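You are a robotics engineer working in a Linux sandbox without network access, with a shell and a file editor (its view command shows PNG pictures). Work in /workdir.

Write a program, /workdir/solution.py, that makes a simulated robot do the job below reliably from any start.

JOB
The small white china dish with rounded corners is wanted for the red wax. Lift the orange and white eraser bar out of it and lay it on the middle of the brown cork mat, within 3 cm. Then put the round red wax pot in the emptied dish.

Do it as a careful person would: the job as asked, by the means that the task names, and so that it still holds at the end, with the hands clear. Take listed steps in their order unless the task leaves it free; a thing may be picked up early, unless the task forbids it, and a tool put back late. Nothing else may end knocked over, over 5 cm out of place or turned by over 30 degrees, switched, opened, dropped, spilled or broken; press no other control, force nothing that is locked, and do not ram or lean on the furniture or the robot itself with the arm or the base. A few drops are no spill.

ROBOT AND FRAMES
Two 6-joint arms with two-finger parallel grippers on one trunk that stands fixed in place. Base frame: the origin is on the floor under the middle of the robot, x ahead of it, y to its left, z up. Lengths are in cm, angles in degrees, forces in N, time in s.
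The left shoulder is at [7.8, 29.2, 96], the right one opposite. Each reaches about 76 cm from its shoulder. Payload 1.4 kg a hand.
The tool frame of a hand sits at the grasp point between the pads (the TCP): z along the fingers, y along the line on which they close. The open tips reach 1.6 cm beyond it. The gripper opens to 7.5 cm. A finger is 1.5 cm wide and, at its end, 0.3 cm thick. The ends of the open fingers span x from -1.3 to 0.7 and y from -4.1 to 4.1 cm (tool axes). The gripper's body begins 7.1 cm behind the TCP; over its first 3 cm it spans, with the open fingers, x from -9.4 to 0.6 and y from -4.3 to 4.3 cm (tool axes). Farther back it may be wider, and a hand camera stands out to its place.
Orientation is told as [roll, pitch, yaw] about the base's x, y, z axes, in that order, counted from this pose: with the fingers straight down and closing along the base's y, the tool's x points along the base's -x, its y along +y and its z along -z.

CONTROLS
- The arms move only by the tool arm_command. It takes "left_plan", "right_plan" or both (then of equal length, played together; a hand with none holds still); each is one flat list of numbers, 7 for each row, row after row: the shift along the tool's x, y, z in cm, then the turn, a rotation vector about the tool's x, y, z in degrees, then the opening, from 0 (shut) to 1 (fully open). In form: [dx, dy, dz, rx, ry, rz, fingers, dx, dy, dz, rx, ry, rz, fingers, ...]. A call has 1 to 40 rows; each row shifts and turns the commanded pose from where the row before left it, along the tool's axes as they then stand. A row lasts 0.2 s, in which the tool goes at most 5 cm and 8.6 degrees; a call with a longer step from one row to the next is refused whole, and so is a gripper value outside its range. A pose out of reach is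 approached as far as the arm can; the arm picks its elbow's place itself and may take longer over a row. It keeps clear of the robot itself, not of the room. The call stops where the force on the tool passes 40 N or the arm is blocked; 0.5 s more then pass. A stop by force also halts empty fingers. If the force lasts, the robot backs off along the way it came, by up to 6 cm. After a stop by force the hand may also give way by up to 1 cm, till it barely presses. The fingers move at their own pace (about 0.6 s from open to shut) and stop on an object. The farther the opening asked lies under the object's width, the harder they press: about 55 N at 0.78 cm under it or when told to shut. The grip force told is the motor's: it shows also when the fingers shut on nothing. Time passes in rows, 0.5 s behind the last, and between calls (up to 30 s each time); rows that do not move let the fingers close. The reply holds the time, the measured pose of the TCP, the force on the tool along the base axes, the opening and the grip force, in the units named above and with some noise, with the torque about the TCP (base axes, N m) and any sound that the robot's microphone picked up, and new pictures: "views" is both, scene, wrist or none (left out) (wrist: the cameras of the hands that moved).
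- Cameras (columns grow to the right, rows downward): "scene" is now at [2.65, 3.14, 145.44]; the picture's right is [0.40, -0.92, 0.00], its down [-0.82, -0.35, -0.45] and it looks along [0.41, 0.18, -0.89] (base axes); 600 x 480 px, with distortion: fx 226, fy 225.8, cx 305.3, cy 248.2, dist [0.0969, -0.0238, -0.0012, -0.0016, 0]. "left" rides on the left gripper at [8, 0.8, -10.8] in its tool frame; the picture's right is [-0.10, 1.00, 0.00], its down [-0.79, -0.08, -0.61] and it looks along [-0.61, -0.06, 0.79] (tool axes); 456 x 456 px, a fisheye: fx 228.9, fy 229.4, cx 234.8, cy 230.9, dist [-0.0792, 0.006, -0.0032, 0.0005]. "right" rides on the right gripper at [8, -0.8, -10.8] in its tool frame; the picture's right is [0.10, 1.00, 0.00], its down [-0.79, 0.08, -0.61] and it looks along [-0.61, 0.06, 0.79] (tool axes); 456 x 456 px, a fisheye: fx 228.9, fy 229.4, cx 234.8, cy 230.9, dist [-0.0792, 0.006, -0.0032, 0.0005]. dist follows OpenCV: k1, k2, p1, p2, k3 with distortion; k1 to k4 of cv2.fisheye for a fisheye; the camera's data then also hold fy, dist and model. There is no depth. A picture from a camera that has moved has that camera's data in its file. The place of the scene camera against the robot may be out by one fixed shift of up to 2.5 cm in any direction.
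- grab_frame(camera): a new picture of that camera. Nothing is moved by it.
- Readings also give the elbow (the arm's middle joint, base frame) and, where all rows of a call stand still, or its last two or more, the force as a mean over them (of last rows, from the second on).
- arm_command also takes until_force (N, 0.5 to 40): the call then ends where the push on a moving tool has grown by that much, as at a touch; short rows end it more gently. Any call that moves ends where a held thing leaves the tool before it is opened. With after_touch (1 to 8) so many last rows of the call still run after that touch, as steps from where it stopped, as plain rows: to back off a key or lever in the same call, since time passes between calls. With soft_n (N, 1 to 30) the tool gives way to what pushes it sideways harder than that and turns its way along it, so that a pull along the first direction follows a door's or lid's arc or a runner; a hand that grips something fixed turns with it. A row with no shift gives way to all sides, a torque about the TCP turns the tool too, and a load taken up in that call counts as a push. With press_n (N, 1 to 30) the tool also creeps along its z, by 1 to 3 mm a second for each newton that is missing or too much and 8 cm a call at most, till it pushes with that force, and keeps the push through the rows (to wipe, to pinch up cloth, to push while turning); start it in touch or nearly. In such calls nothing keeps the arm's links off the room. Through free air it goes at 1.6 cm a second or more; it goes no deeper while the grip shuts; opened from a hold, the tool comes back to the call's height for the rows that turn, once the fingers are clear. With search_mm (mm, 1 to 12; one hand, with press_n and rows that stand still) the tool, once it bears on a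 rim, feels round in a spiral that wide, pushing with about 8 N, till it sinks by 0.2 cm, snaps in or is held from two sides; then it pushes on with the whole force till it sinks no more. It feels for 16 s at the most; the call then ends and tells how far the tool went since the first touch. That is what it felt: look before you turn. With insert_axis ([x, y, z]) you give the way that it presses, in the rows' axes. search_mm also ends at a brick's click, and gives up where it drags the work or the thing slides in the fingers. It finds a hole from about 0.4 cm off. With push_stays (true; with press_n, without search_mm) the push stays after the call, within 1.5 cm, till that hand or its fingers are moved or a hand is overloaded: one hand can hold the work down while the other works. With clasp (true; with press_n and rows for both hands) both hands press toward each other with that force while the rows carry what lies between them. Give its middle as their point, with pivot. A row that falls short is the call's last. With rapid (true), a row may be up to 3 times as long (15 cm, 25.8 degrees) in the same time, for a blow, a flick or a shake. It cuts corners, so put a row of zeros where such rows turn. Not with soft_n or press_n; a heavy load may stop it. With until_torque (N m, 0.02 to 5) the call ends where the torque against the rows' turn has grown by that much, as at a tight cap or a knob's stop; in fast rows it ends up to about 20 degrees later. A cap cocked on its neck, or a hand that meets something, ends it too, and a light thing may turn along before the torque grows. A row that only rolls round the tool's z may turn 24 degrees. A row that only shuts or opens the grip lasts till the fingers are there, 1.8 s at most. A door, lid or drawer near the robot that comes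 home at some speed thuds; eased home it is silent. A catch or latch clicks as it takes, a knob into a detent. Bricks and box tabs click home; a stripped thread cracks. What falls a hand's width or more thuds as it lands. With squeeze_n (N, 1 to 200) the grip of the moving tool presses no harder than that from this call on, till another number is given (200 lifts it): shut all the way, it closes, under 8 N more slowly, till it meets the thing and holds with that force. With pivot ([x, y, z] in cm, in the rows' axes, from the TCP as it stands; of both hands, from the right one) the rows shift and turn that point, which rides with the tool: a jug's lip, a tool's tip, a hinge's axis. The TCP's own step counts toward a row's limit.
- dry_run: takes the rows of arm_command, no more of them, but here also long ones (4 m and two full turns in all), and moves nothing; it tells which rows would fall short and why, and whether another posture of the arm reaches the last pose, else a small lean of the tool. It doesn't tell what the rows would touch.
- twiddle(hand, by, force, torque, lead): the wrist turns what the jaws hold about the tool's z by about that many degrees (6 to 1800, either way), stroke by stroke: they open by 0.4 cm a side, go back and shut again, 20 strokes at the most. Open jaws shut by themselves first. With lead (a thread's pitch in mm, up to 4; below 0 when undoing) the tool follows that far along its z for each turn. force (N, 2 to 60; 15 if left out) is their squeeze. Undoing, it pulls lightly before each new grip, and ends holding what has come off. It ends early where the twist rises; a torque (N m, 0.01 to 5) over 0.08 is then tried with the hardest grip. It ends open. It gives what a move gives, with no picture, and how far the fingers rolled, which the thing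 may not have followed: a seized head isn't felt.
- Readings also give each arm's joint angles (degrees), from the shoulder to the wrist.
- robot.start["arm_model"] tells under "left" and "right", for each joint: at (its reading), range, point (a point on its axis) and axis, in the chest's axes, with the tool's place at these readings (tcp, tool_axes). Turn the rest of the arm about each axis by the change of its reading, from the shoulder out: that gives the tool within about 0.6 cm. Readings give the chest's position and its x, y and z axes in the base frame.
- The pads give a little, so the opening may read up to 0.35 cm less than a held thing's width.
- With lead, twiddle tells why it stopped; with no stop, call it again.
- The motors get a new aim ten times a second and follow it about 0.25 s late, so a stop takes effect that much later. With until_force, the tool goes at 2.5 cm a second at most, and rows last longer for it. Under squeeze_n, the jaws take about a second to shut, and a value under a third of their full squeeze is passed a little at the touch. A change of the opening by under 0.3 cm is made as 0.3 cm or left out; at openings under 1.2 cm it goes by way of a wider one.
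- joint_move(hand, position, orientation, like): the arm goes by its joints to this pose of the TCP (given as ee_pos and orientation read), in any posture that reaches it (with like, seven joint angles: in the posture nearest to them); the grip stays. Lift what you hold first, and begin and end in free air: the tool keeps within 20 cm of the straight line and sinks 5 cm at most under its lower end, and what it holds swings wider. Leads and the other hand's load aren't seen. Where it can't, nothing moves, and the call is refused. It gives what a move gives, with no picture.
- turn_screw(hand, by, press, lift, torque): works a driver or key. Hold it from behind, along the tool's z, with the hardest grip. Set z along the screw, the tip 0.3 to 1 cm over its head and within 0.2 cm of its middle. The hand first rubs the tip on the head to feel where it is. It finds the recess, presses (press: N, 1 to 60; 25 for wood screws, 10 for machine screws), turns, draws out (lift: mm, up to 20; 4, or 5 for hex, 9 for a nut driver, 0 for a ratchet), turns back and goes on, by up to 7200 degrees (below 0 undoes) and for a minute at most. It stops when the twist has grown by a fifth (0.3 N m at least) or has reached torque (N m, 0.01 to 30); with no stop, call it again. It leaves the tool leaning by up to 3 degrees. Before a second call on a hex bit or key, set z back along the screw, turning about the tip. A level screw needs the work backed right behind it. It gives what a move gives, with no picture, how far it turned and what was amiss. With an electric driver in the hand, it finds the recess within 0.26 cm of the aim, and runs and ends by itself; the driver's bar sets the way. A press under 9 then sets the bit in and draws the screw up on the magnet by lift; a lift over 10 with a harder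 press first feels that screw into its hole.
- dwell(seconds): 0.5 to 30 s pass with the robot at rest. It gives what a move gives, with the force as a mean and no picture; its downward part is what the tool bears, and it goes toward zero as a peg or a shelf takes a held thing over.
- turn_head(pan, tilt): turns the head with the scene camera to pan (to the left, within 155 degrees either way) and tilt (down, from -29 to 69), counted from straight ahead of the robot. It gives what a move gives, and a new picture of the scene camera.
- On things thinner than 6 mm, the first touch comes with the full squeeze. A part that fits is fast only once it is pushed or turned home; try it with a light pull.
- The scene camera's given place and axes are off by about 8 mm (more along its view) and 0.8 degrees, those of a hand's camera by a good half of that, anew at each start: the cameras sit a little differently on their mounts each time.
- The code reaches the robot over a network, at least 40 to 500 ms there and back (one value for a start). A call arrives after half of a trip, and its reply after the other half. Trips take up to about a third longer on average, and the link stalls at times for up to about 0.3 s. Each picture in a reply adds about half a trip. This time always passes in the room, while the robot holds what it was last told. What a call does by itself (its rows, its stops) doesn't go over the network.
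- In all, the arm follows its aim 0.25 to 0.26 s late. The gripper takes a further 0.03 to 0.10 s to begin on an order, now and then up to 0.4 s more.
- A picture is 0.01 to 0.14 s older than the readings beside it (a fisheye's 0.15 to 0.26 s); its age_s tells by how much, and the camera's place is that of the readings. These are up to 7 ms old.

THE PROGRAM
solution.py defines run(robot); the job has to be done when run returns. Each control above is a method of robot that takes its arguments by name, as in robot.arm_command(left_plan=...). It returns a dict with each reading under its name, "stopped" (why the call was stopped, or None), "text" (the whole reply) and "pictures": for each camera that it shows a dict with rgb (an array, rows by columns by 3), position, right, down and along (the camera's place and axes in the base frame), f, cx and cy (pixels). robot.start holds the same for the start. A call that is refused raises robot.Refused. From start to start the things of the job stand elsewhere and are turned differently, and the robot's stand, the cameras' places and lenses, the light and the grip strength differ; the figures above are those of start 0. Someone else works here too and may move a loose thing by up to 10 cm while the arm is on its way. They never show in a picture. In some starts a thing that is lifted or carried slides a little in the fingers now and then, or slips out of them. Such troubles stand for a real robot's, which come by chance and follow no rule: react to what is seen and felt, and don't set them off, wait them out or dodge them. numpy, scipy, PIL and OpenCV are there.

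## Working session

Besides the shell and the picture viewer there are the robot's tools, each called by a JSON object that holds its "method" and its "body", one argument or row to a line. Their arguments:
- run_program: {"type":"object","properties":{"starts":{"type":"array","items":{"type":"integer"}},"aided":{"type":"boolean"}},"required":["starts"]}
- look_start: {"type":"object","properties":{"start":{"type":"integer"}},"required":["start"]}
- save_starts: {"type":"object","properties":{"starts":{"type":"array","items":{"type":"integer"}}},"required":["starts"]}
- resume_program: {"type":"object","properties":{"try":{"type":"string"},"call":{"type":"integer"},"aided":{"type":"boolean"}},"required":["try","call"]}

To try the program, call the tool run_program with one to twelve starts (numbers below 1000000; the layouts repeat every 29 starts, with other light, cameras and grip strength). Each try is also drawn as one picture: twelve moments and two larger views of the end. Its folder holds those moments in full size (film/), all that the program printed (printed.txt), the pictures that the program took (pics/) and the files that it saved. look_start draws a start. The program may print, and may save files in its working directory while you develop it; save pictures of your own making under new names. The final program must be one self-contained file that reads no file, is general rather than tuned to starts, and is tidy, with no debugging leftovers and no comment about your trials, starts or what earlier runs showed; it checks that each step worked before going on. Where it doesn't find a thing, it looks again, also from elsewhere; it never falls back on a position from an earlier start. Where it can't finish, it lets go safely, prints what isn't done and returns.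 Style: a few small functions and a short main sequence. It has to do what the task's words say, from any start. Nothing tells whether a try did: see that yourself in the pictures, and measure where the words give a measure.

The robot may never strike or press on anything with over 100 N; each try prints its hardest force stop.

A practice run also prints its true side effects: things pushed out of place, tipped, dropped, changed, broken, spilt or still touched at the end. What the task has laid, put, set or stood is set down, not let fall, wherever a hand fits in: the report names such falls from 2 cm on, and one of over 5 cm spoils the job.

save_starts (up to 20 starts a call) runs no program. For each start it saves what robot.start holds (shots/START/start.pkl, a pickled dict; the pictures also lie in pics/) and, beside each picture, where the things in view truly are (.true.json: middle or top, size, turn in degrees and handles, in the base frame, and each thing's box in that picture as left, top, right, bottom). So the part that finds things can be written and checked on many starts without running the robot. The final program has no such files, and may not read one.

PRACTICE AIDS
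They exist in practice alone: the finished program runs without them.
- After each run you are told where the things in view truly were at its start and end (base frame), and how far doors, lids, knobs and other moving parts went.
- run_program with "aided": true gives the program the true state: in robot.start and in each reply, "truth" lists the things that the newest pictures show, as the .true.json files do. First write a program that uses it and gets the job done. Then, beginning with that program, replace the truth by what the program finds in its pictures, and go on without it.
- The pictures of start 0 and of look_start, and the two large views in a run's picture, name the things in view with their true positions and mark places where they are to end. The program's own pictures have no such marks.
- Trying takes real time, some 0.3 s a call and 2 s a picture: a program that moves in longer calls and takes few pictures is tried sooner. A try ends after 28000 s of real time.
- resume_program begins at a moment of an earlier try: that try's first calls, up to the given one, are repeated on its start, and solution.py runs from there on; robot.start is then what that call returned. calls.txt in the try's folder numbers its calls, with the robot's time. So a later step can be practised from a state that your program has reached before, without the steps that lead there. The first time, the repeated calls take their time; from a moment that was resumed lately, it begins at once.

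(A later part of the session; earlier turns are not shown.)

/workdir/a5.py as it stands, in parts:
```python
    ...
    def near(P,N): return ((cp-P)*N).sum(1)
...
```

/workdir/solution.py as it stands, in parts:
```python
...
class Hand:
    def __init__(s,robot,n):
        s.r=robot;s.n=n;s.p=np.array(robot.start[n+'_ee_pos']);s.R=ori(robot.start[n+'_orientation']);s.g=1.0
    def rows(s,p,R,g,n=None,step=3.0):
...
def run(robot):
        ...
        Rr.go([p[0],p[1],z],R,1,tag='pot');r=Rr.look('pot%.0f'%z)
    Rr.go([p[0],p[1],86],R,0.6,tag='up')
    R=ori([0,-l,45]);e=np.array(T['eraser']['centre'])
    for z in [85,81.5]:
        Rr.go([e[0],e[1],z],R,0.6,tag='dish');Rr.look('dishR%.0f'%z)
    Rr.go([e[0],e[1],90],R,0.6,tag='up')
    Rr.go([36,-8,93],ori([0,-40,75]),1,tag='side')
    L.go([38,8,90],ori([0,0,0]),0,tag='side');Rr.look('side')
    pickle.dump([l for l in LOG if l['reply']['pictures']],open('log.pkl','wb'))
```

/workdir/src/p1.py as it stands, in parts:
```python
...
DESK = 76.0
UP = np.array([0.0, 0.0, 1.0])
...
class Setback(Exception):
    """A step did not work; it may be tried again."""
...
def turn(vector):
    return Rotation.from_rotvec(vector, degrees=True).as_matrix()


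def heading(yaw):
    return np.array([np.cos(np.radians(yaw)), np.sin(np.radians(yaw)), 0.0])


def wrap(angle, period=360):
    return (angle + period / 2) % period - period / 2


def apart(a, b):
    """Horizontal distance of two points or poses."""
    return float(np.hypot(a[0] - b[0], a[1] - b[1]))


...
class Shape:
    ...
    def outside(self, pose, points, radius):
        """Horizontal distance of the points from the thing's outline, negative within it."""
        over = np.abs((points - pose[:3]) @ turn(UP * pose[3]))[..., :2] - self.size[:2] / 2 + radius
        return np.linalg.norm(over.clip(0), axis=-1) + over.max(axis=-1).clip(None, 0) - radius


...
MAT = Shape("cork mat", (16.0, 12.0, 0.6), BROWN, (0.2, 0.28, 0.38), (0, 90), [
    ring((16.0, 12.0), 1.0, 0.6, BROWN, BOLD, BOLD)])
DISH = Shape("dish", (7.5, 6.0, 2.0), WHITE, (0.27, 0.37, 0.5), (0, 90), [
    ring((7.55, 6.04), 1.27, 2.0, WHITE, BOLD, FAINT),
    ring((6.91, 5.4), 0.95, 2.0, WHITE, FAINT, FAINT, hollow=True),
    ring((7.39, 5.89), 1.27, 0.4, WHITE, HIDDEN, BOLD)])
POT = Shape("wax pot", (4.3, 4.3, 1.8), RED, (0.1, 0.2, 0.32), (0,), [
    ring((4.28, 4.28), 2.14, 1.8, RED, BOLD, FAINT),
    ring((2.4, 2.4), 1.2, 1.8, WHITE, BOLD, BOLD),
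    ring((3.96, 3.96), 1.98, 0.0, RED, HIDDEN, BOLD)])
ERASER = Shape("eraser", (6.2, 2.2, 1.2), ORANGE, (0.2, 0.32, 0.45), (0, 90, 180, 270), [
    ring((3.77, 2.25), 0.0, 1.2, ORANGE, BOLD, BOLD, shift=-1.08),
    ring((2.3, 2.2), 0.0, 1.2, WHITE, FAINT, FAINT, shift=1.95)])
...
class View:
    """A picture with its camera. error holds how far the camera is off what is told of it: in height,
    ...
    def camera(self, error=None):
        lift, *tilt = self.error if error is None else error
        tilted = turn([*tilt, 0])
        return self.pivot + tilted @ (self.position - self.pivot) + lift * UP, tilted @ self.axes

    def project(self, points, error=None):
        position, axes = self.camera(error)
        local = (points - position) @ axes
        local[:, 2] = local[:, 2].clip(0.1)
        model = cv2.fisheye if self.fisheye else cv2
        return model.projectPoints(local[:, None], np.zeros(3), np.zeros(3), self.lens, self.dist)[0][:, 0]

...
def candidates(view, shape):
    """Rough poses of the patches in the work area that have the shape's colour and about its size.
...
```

View /workdir/v/m2.png

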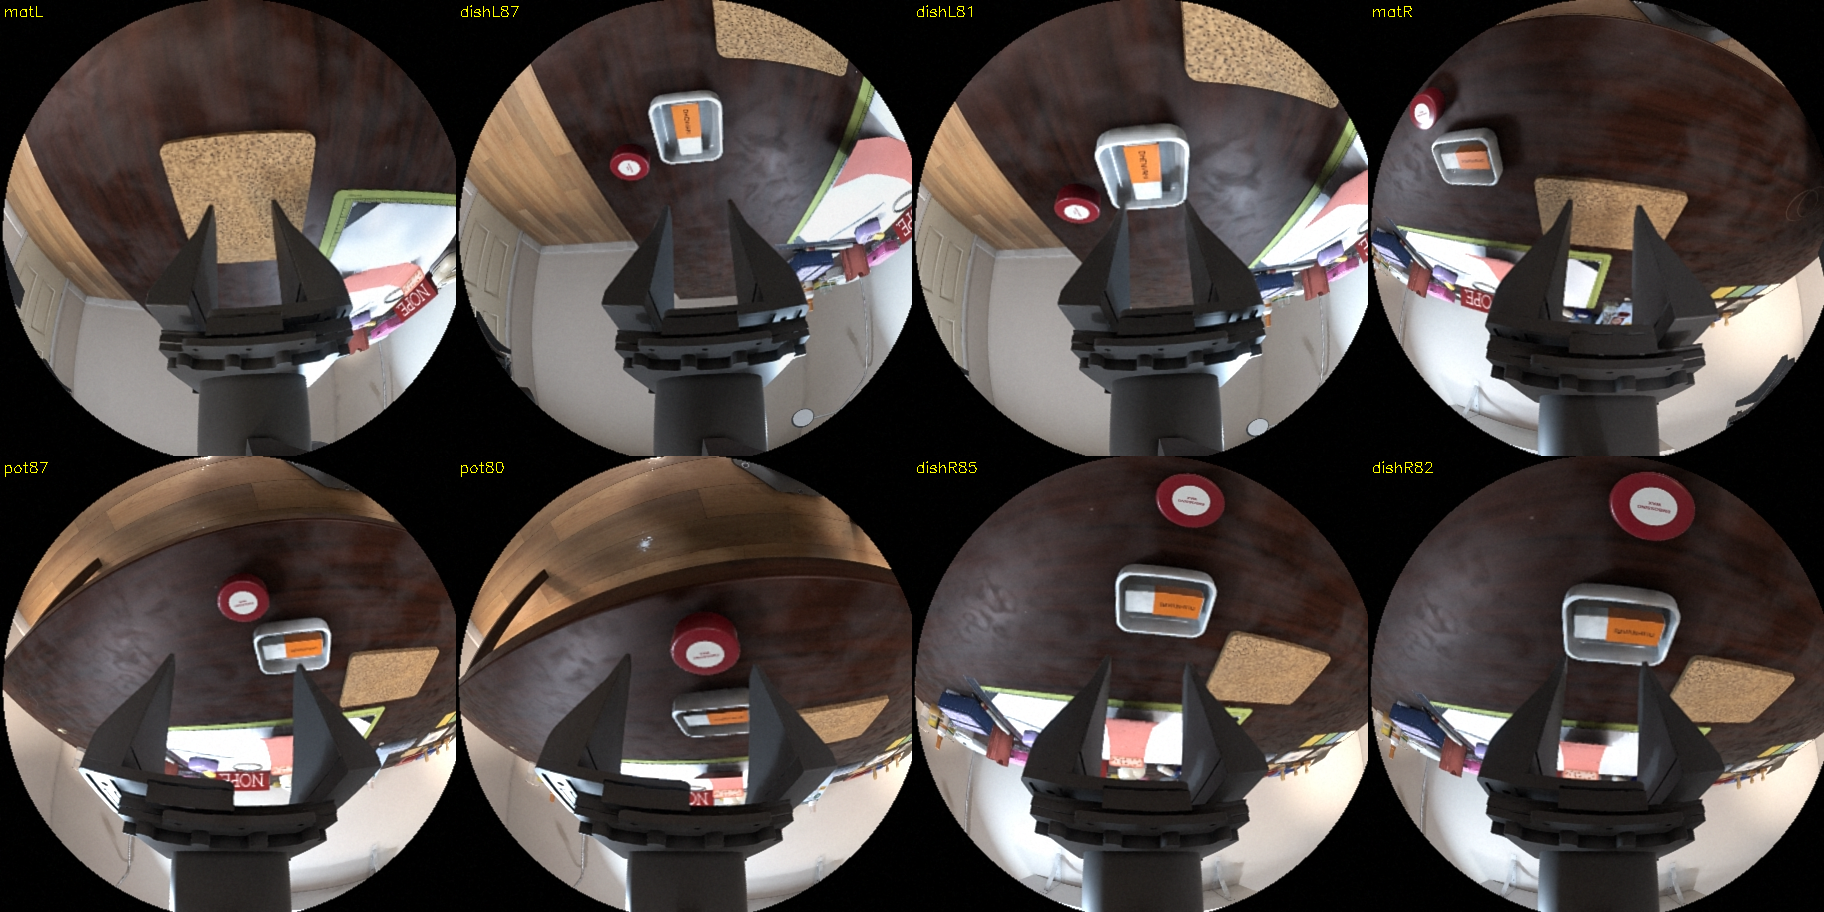

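```bash
cd /workdir && cat > src/p2.py <<'E'


def fingertip(view, point):
    """The pixel of the dark finger's apex near the point; it has to stand against something light."""
    left, top = (view.project(point[None])[0] - [16, 14]).astype(int)
    patch = view.rgb[top:top + 34, left:left + 32, 0].astype(np.float32)
    patch = cv2.GaussianBlur(cv2.resize(patch, None, fx=8, fy=8, interpolation=cv2.INTER_CUBIC), (0, 0), 3)
    dark, light = np.percentile(patch, [5, 60])
    labels = cv2.connectedComponents((patch < (dark + light) / 2).astype(np.uint8))[1]
    finger = np.bincount(labels[-1], weights=labels[-1] > 0).argmax()
    rows, columns = np.nonzero(labels == finger)
    apex = columns[rows < rows.min() + 16]
    if light - dark < 30 or rows.min() < 5 or np.ptp(apex) > 56:
        raise Setback("a fingertip does not stand out")
    return (np.array([apex.mean(), rows.min()]) + 0.5) / 8 - 0.5 + [left, top]


# ---------------------------------------------------------------- the hands

DOWN = np.diag([-1.0, 1.0, -1.0])
TIP = np.array([0.0, 0.0, 1.5])
APEX = np.array([0.62, 0.0, 1.48])
WRIST = np.array([-4.3, 0.0, -24.1])
FULL_OPENING, SQUEEZE = 7.5, 22
EASY_REACH, FULL_REACH = 47.0, 50.6
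TRAVEL = DESK + 8.0


def tool_axes(yaw, lean):
    """The tool's axes with the fingers leaning from straight down toward the heading yaw."""
    return turn(UP * yaw) @ turn([0, -lean, 0]) @ DOWN


class Hand:
    """An arm with its gripper and camera. It is steered by its tip, the point between the fingertips."""

    def __init__(self, robot, side):
        self.robot, self.side, self.reading = robot, side, robot.start
        outward = 1 if side == "left" else -1
        self.shoulder, self.rest = np.array([6.0, 30.0 * outward, 96.0]), np.array([28.0, 39.0 * outward, 96.5])
        self.mount, self.error, self.opening = np.zeros(3), np.zeros(3), FULL_OPENING

    def read(self, name):
        return np.array(self.reading[f"{self.side}_{name}"])

    @property
    def read_axes(self):
        return Rotation.from_euler("xyz", self.read("orientation"), degrees=True).as_matrix() @ DOWN

    @property
    def axes(self):
        return turn([*self.error[1:], 0]) @ self.read_axes

    @property
    def tip(self):
        return self.read("ee_pos") + self.error[0] * UP + self.axes @ TIP

    def play(self, rows, views="none", **options):
        plan = [float(number) for row in rows for number in (*row, self.opening / FULL_OPENING)]
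        self.reading = self.robot.arm_command(**{f"{self.side}_plan": plan}, views=views, **options)
        return self.reading["stopped"]

    def move(self, tip, axes=None, step=3.0, **options):
        """Go straight toward the pose; tells why the move was stopped, if it was."""
        axes = self.axes if axes is None else axes
        shift = tip - self.tip - (axes - self.axes) @ TIP
        spin = Rotation.from_matrix(self.axes.T @ axes).as_rotvec(degrees=True)
        count = min(40, 1 + int(max(np.linalg.norm(shift) / step, np.linalg.norm(spin) / 7)))
        return self.play([np.r_[shift @ self.read_axes @ turn(spin * k / count), spin] / count
                          for k in range(count)], **options)

    def go(self, tip, axes=None, step=3.0):
        stopped = self.move(tip, axes, step)
        if stopped:
            raise Setback(f"the {self.side} hand was stopped: {stopped}")

    def rise(self, z, step=3.0):
        """Go straight up to about the height z. The soft joints fall short, so it takes a few moves."""
        for _ in range(3):
            if self.tip[2] < z - 0.7:
                self.go(np.r_[self.tip[:2], z], step=step)

    def travel(self, tip, axes):
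        if apart(tip, self.tip) > 1.5:
            self.rise(TRAVEL)
        self.go(tip, axes)

    def park(self):
        if np.linalg.norm(self.tip - self.rest) > 4:
            self.travel(self.rest, DOWN)

    def grip(self, opening):
        self.opening = opening
        self.play(np.zeros((3, 6)), squeeze_n=SQUEEZE)

    def look(self):
        self.play(np.zeros((1, 6)), views="wrist")
        return View(self.reading["pictures"][self.side], self.read("ee_pos"), self.read_axes @ self.mount,
                    self.error, spread=(0.7, 2.2, 2.2))

    def strain(self, tip, yaw, lean):
        """How awkward the pose is for the arm; infinite where it is out of reach."""
        wrist = tip + tool_axes(yaw, lean) @ (WRIST - TIP) - self.shoulder
        stretch = np.hypot(np.hypot(*wrist[:2]) - 2, wrist[2])
        twist = abs(wrap(yaw - np.degrees(np.arctan2(wrist[1], wrist[0]))))
        if stretch > FULL_REACH or twist > 100:
            return np.inf
        return lean + 4 * max(0, lean - 32) + 8 * max(0, stretch - EASY_REACH) + 0.1 * twist

    def gauge(self, view):
        """Correct the camera's place on the hand by where it sees the two fingertips."""
        apex, span = self.tip + self.axes @ (APEX - TIP), self.axes[:, 1] * (self.read("width") + 0.36)
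        rays = view.rays([fingertip(view, apex - span / 2), fingertip(view, apex + span / 2)])
        depths = np.linalg.lstsq(np.c_[-rays[0], rays[1]], span, rcond=None)[0]
        mount = self.mount + (apex - view.camera()[0] - depths @ rays / 2) @ self.axes
        if np.linalg.norm(mount) > 1.6 or np.linalg.norm(depths * [-1, 1] @ rays - span) > 0.3:
            raise Setback("the fingertips are not where they should be")
        self.mount = mount


# ---------------------------------------------------------------- the desk

HEAD_POSES = [(0, 56), (-25, 50), (25, 50), (0, 68), (0, 40)]
FLOORS = {DISH: 0.4, MAT: 0.6}


class Desk:
    """Where the things were last seen."""

    def __init__(self, robot):
        self.robot, self.hands, self.poses = robot, [Hand(robot, "right"), Hand(robot, "left")], {}

    def resting(self, pose):
        """The pose, put at the height of what lies under it."""
        floors = [z for base, z in FLOORS.items() if base in self.poses and base.outside(self.poses[base], pose[:3], 1) < 0]
        return np.r_[pose[:2], DESK + max(floors, default=0), pose[3]]

    def find(self, view, shape, least=0.55):
        """Find the thing in the view and note its pose."""
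        guesses = candidates(view, shape) + ([self.poses[shape]] if shape in self.poses else [])
        fits = [fit(view, shape, pose if shape in FLOORS else self.resting(pose), 0.1) for pose in guesses]
        best = max(fits, key=lambda one: one.score, default=None)
        if best is None or best.score < least:
            return False
        view.error, view.certainty = best.error, best.certainty
        self.poses[shape] = best.pose
        return True

    def survey(self, shapes):
        """With the hands out of the way, look round with the head till the things are found."""
        for hand in self.hands:
            hand.park()
        for pan, tilt in HEAD_POSES:
            view = View(self.robot.turn_head(pan=pan, tilt=tilt)["pictures"]["scene"])
            shapes = [shape for shape in shapes if not self.find(view, shape, 0.4 if shape is POT else 0.5)]
            if not shapes:
                return
        raise Setback("cannot find the " + " or the ".join(shape.name for shape in shapes))

    def sight(self, hand, *wanted):
        """Find the things with the hand's camera, after the dish and the mat if those are near."""
        view = hand.look()
        for shape in (DISH, MAT, ERASER, POT):
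            if shape in wanted or (shape in FLOORS and apart(self.poses[shape], hand.tip) < 12):
                if not self.find(view, shape) and shape in wanted:
                    raise Lost(shape)
        hand.error = view.error
        return view

    def clear_for(self, hand):
        for other in self.hands:
            if other is not hand:
                other.park()


class Lost(Setback):
    def __init__(self, shape):
        super().__init__(f"the {shape.name} is not in sight")
        self.shape = shape


# ---------------------------------------------------------------- the job

Task = namedtuple("Task", "thing base opening release slack tolerance")
Grasp = namedtuple("Grasp", "cost hand yaw put_yaw lean")

TASKS = [Task(ERASER, MAT, opening=3.4, release=4.0, slack=0.6, tolerance=2.0),
         Task(POT, DISH, opening=6.2, release=5.0, slack=0.2, tolerance=1.4)]
LEANS = range(10, 43, 2)


def gauge(desk, hand):
    """Hold the fingertips in front of the light mat, so that the hand's camera can measure them."""
    desk.clear_for(hand)
    hand.opening = 3.8
    yaw = np.degrees(np.arctan2(*(desk.poses[MAT][:3] - hand.shoulder)[1::-1]))
    lean = min(LEANS, key=lambda lean: hand.strain(desk.poses[MAT][:3] - 6 * heading(yaw) + 6 * UP, yaw, lean))
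    axes = tool_axes(yaw, lean)
    line_of_sight = axes @ [-7.4, 0, 12.3]
    for height in (7, 4.5, 3.5, 3.5):
        hand.travel(desk.poses[MAT][:3] + line_of_sight * height / line_of_sight[2] + 0.6 * UP, axes)
        view = desk.sight(hand, MAT)
        if height < 7:
            try:
                return hand.gauge(view)
            except Setback as why:
                print("gauge", why)


def clearance(desk, thing, yaw, lean, opening):
    """The least gap between the open fingers round the thing and the wall of the dish."""
    corners = np.array([[x, y * (opening / 2 + out), z] for y in (-1, 1)
                        for x, out, z in ((0.7, 0.2, 0), (-0.8, 0.2, 0), (0.7, 0.5, -2), (-0.5, 0.45, -1.5), (-1.6, 0.4, -1))])
    points = desk.poses[thing][:3] + corners @ tool_axes(yaw, lean).T
    return np.abs(DISH.outside(desk.poses[DISH], points, 1.27) + 0.15).min() - 0.15


def plan(desk, task):
    """The easiest way to take the thing that also lets it be set down on its base."""
    pose, base = desk.poses[task.thing], desk.poses[task.base]
    yaws = pose[3] + np.array([0, 180]) if task.thing is ERASER else range(-120, 121, 10)
    put_yaws = base[3] + (np.arange(0, 360, 90) if task.base is MAT else np.array([90, 270]))
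    grasps = []
    for hand in desk.hands:
        for lean in LEANS:
            put_cost, put_yaw = min((hand.strain(base[:3] + 2 * UP, yaw, lean), yaw) for yaw in put_yaws)
            for yaw in yaws if put_cost < np.inf else []:
                tight = max(0, 1 - clearance(desk, task.thing, yaw, lean, task.opening))
                cost = put_cost + hand.strain(pose[:3] + 2 * UP, yaw, lean) + 100 * tight
                grasps.append(Grasp(cost, hand, yaw, put_yaw, lean))
    best = min(grasps, key=lambda grasp: grasp.cost, default=None)
    if best is None or best.cost == np.inf:
        raise Setback(f"the {task.thing.name} is out of reach")
    return best


def steer(hand, aim, heights, slack):
    """Come down over the goal that aim() sights anew at each height, till the tip is within slack of it."""
    tip, axes = aim()
    for height in heights + [heights[-1]] * 5:
        if apart(tip, hand.tip) > 1.5:
            hand.rise(tip[2] + heights[0])
        askew = Rotation.from_matrix(hand.axes.T @ axes).magnitude() > np.radians(3)
        hand.go(tip + height * UP, axes if askew else None, step=1.5)
        tip, axes = aim()
        if height == heights[-1] and apart(tip, hand.tip) < slack:
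            return tip
    raise Setback("the hand does not settle over its goal")


def lower(hand, tip):
    """Ease the tip down to the point, or till it touches something."""
    for _ in range(2):
        if hand.tip[2] - tip[2] > 0.12 and hand.move(tip, step=0.5, until_force=9):
            break


def pick(desk, task, grasp):
    hand, thing, planned = grasp.hand, task.thing, desk.poses[task.thing]
    above = 0.25 + 0.7 * np.sin(np.radians(grasp.lean))

    def aim():
        desk.sight(hand, thing)
        pose = desk.poses[thing]
        if apart(pose, planned) > 2.5:
            raise Setback(f"the {thing.name} is not where it was")
        yaw = grasp.yaw + (wrap(pose[3] - grasp.yaw, 180) if thing is ERASER else 0)
        return pose[:3] + above * UP, tool_axes(yaw, grasp.lean)

    desk.clear_for(hand)
    hand.opening = task.opening
    hand.travel(np.r_[planned[:2], TRAVEL], tool_axes(grasp.yaw, grasp.lean))
    lower(hand, steer(hand, aim, [5, 3.5, 2.3], 0.25))
    tip = aim()[0]
    if apart(tip, hand.tip) > 0.7 or hand.tip[2] - tip[2] > 0.4:
        raise Setback(f"the fingers did not get round the {thing.name}")
    hand.grip(0)
    check_hold(hand, thing)


def check_hold(hand, thing):
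    if not -0.6 < hand.read("width") - thing.size[1] < 0.3:
        raise Setback(f"the {thing.name} is not between the fingers")


def put(desk, task, grasp):
    hand, thing, base = grasp.hand, task.thing, task.base
    held = (desk.poses[thing][:3] - hand.tip) @ hand.axes

    def aim():
        nonlocal held
        check_hold(hand, thing)
        view = desk.sight(hand, base)
        seen = fit(view, thing, np.r_[hand.tip + hand.axes @ held, np.degrees(np.arctan2(-hand.axes[0, 1], hand.axes[1, 1])) + twist], 0.5)
        if seen.score > 0.5:
            held = (seen.pose[:3] - hand.tip) @ hand.axes
        pose = desk.poses[base]
        yaw = grasp.put_yaw + wrap(pose[3] - grasp.put_yaw, 90)
        return pose[:3] + FLOORS[base] * UP - hand.axes @ held, tool_axes(yaw, grasp.lean)

    twist = desk.poses[thing][3] - grasp.yaw
    hand.rise(DESK + 4.7, step=1.0)
    hand.go(np.r_[desk.poses[base][:2], DESK + 4.7], tool_axes(grasp.put_yaw, grasp.lean), step=1.5)
    lower(hand, steer(hand, aim, [3.3, 2.3], task.slack) - 0.2 * UP)
    tip = aim()[0]
    if hand.tip[2] - tip[2] > 0.5:
        print("high", hand.tip - tip)
    hand.grip(task.release)
    desk.poses[thing] = np.r_[hand.tip + hand.axes @ held, grasp.put_yaw + twist]
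    hand.rise(TRAVEL - 1, step=1.0)
    desk.sight(hand, base, thing)


def in_place(desk, task):
    return apart(desk.poses[task.thing], desk.poses[task.base]) < task.tolerance


def carry_out(desk, task):
    for _ in range(8):
        if in_place(desk, task):
            return
        grasp = plan(desk, task)
        try:
            pick(desk, task, grasp)
            put(desk, task, grasp)
        except Setback as why:
            print(why)
            grasp.hand.grip(task.opening)
            grasp.hand.rise(TRAVEL)
            try:
                desk.sight(grasp.hand, task.thing)
            except Lost:
                desk.survey([DISH, MAT, task.thing])
    raise Setback(f"the {task.thing.name} is not on the {task.base.name}")


def run(robot):
    desk = Desk(robot)
    try:
        desk.survey([DISH, MAT, ERASER, POT])
        for hand in desk.hands:
            gauge(desk, hand)
        for task in TASKS:
            carry_out(desk, task)
    except Setback as why:
        print("Not done:", why)
    for hand in desk.hands:
        hand.park()
E
cat > src/dev.py <<'E'


# ======================================================================= practice logging
import pickle as _pickle, time as _time, traceback as _tb, sys as _sys
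_LOG = []; _TXT = []
def _note(*a):
    _TXT.append(" ".join(str(x) for x in a))
def _f(x): return np.array2string(np.asarray(x, float), precision=2, suppress_small=True, floatmode="fixed", max_line_width=300)
def _stack():
    fr = _sys._getframe(2); names = []
    while fr and fr.f_code.co_name != "run":
        names.append(fr.f_code.co_name); fr = fr.f_back
    return ">".join(n for n in names[::-1] if n not in ("play", "_play", "move", "_move", "call", "<listcomp>", "<genexpr>"))
class _Proxy:
    def __init__(s, r): s._r = r; s.start = r.start; s.Refused = r.Refused; s.n = 0
    def __getattr__(s, name):
        def call(**k):
            r = getattr(s._r, name)(**k); s.n += 1
            _LOG.append(dict(n=s.n, name=name, args=k, where=_stack(), reply={a: b for a, b in r.items() if a != "pictures"},
                             pics={c: dict(p, rgb=cv2.imencode(".png", p["rgb"])[1]) for c, p in r["pictures"].items()}))
            if name != "arm_command": _note(s.n, name, k)
            return r
        return call
_play0, _move0, _fit0 = Hand.play, Hand.move, fit
_goal = [None]
def _move(self, tip, *a, **k):
    _goal[0] = np.array(tip); return _move0(self, tip, *a, **k)
def _play(self, rows, **k):
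    out = _play0(self, rows, **k); g = _goal[0]; _goal[0] = None
    _LOG[-1].update(side=self.side, tip=self.tip, axes=self.axes, mount=self.mount.copy(), error=self.error.copy())
    ax = self.axes
    _note(self.robot.n, "t%.1f" % self.reading["time"], self.side[0], _LOG[-1]["where"], "tip", _f(self.tip),
          "miss " + _f(self.tip - g) if g is not None else "", "yaw %.0f lean %.0f" % (np.degrees(np.arctan2(-ax[0, 1], ax[1, 1])), np.degrees(np.arccos(-ax[2, 2]))),
          "w", self.read("width"), "g", self.read("gripper_force"), "F", self.read("force"), "STOP " + str(out) if out else "")
    return out
_fits = []
def fit(view, shape, pose, *a, **k):
    f = _fit0(view, shape, pose, *a, **k); _fits.append(f)
    if _sys._getframe(1).f_code.co_name not in ("find", "<listcomp>", "<genexpr>"):
        _note("      fit", shape.name, "%.2f" % f.score, _f(f.pose), _f(f.error)); _LOG[-1].setdefault("fits", []).append((shape.name, tuple(f)))
    return f
_find0 = Desk.find
def _find(self, view, shape, *a, **k):
    _fits.clear(); ok = _find0(self, view, shape, *a, **k)
    F = sorted(_fits, key=lambda f: -f.score)
    if F:
        other = max([g.score for g in F if apart(g.pose, F[0].pose) > 1.5] + [0])
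        _note("      find", shape.name, "ok" if ok else "NO", "%.2f/%.2f" % (F[0].score, other), _f(F[0].pose), _f(F[0].error), "n", len(F))
        _LOG[-1].setdefault("fits", []).append((shape.name, tuple(F[0])))
    else: _note("      find", shape.name, "NO candidates")
    return ok
_gauge0 = Hand.gauge
def _gauge(self, view):
    _gauge0(self, view); _note("      mount", _f(self.mount))
_init0 = Setback.__init__
def _init(self, *a):
    _init0(self, *a); _note("   SETBACK", *a)
Hand.play, Hand.move, Desk.find, Hand.gauge, Setback.__init__ = _play, _move, _find, _gauge, _init
_run0 = run
def run(robot):
    t0 = _time.process_time()
    try:
        _run0(_Proxy(robot))
    except Exception:
        _note(_tb.format_exc()); print(_tb.format_exc()[-600:])
    _note("cpu %.1f" % (_time.process_time() - t0))
    open("log.txt", "w").write("\n".join(_TXT) + "\n"); _pickle.dump(_LOG, open("log.pkl", "wb"))
E
cat > build.sh <<'E'
#!/bin/sh
cd /workdir
if [ "$1" = final ]; then cat src/p1.py src/p2.py > solution.py; else cat src/p1.py src/p2.py src/dev.py > solution.py; fi
python -m py_compile solution.py && wc -l solution.py
E
chmod +x build.sh; ./build.sh
```

```text
643 solution.py
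```

{"method": "run_program", "body": {
  "starts": [0,8],
  "aided": true
}}

```text
start 0: the program ran to its end; ended at 167 s after 104 calls; force stops 0; side effects: none; picture: runs/006_start0/film.png
truly, at the start (base frame, cm): eraser middle [48.4, 1.8, 77.0], turned -45.0 degrees; cork piercing mat top [44.2, 18.7, 76.6], turned -47.0 degrees; sealed wax pot middle [52.7, -14.5, 76.9], turned 28.0 degrees; paint palette top [48.4, 1.8, 76.4], turned -45.0 degrees; cork piercing mat middle [44.2, 18.7, 76.3], turned -45.0 degrees; china paint palette middle [48.4, 1.8, 77.0], turned -45.0 degrees; box front flap middle [64.9, 14.6, 78.4], turned to 12.0 degrees (shut 90.0, open 0.0); box bottom flap middle [69.3, 18.8, 76.7], turned to 6.7 degrees (shut 90.0, open 0.0); box cover middle [73.9, 23.2, 76.5], turned -47.0 degrees; spray bottle cap middle [65.6, 48.3, 86.6], turned 105.0 degrees
truly, at the end (base frame, cm): eraser middle [44.2, 18.9, 77.2], turned -45.0 degrees; cork piercing mat top [44.1, 18.6, 76.6], turned -47.0 degrees; sealed wax pot middle [48.0, 2.0, 77.3], turned 65.0 degrees; paint palette top [48.2, 2.3, 76.4], turned -44.0 degrees; gift card blank middle [39.0, 60.6, 76.0], turned -41.0 degrees; cork piercing mat middle [44.1, 18.6, 76.3], turned -45.0 degrees; gift card blank middle [33.9, 65.1, 76.0], turned -44.0 degrees; gift card blank middle [29.3, 70.2, 76.0], turned -48.0 degrees; wet wipe pack middle [58.0, 54.9, 77.0]; spray bottle cap middle [65.6, 48.3, 86.6], turned 105.0 degrees; small spray bottle middle [65.6, 48.3, 81.0], turned 105.0 degrees; ink mixing tile middle [46.3, 71.1, 76.3], turned -43.0 degrees
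truly, parts that move: box front flap turns from 90 (shut) to 0 (open) degrees: 12 at the start, 12 to 12 on the way, 12 at the end; box bottom flap turns from 90 (shut) to 0 (open) degrees: 6.7 at the start, 6.7 to 6.7 on the way, 6.7 at the end; box top flap turns from 90 (shut) to 0 (open) degrees: 22 at the start, 22 to 22 on the way, 22 at the end; spray button slides from 0 (shut) to 6 (open) mm: -0 at the start, -0 to -0 on the way, -0 at the end; flowered closing flap turns from 90 (shut) to 0 (open) degrees: 57 at the start, 57 to 57 on the way, 57 at the end
the wax pot is not in sight
the fingers did not get round the wax pot

start 8: the program ran to its end; ended at 110 s after 81 calls; force stops 0; side effects: none; picture: runs/006_start8/film.png
truly, at the start (base frame, cm): eraser middle [52.0, -1.7, 77.0], turned -45.0 degrees; cork piercing mat top [47.7, 15.2, 76.6], turned -47.0 degrees; sealed wax pot middle [49.9, -9.0, 76.9], turned -44.0 degrees; paint palette top [52.0, -1.7, 76.4], turned -45.0 degrees; cork piercing mat middle [47.7, 15.2, 76.3], turned -45.0 degrees; china paint palette middle [52.0, -1.7, 77.0], turned -45.0 degrees; box front flap middle [68.4, 11.1, 78.4], turned to 12.0 degrees (shut 90.0, open 0.0)
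truly, at the end (base frame, cm): eraser middle [47.9, 15.4, 77.2], turned -45.0 degrees; cork piercing mat top [47.7, 15.2, 76.6], turned -47.0 degrees; sealed wax pot middle [51.4, -1.4, 77.3], turned -38.0 degrees; paint palette top [51.5, -1.3, 76.4], turned -45.0 degrees; gift card blank middle [42.5, 57.1, 76.0], turned -41.0 degrees; gift card blank middle [37.4, 61.6, 76.0], turned -44.0 degrees; gift card blank middle [32.9, 66.7, 76.0], turned -48.0 degrees; cork piercing mat middle [47.7, 15.2, 76.3], turned -45.0 degrees; gift card blank middle [27.8, 71.2, 76.0], turned -43.0 degrees; wet wipe pack middle [61.5, 51.4, 77.0]; ink mixing tile middle [49.8, 67.5, 76.3], turned -43.0 degrees; spray bottle cap middle [69.1, 44.8, 86.6], turned 105.0 degrees
truly, parts that move: box front flap turns from 90 (shut) to 0 (open) degrees: 12 at the start, 12 to 12 on the way, 12 at the end; box bottom flap turns from 90 (shut) to 0 (open) degrees: 6.7 at the start, 6.7 to 6.7 on the way, 6.7 at the end; box top flap turns from 90 (shut) to 0 (open) degrees: 22 at the start, 22 to 22 on the way, 22 at the end; spray button slides from 0 (shut) to 6 (open) mm: -0 at the start, -0 to -0 on the way, -0 at the end; flowered closing flap turns from 90 (shut) to 0 (open) degrees: 57 at the start, 57 to 57 on the way, 57 at the end
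```

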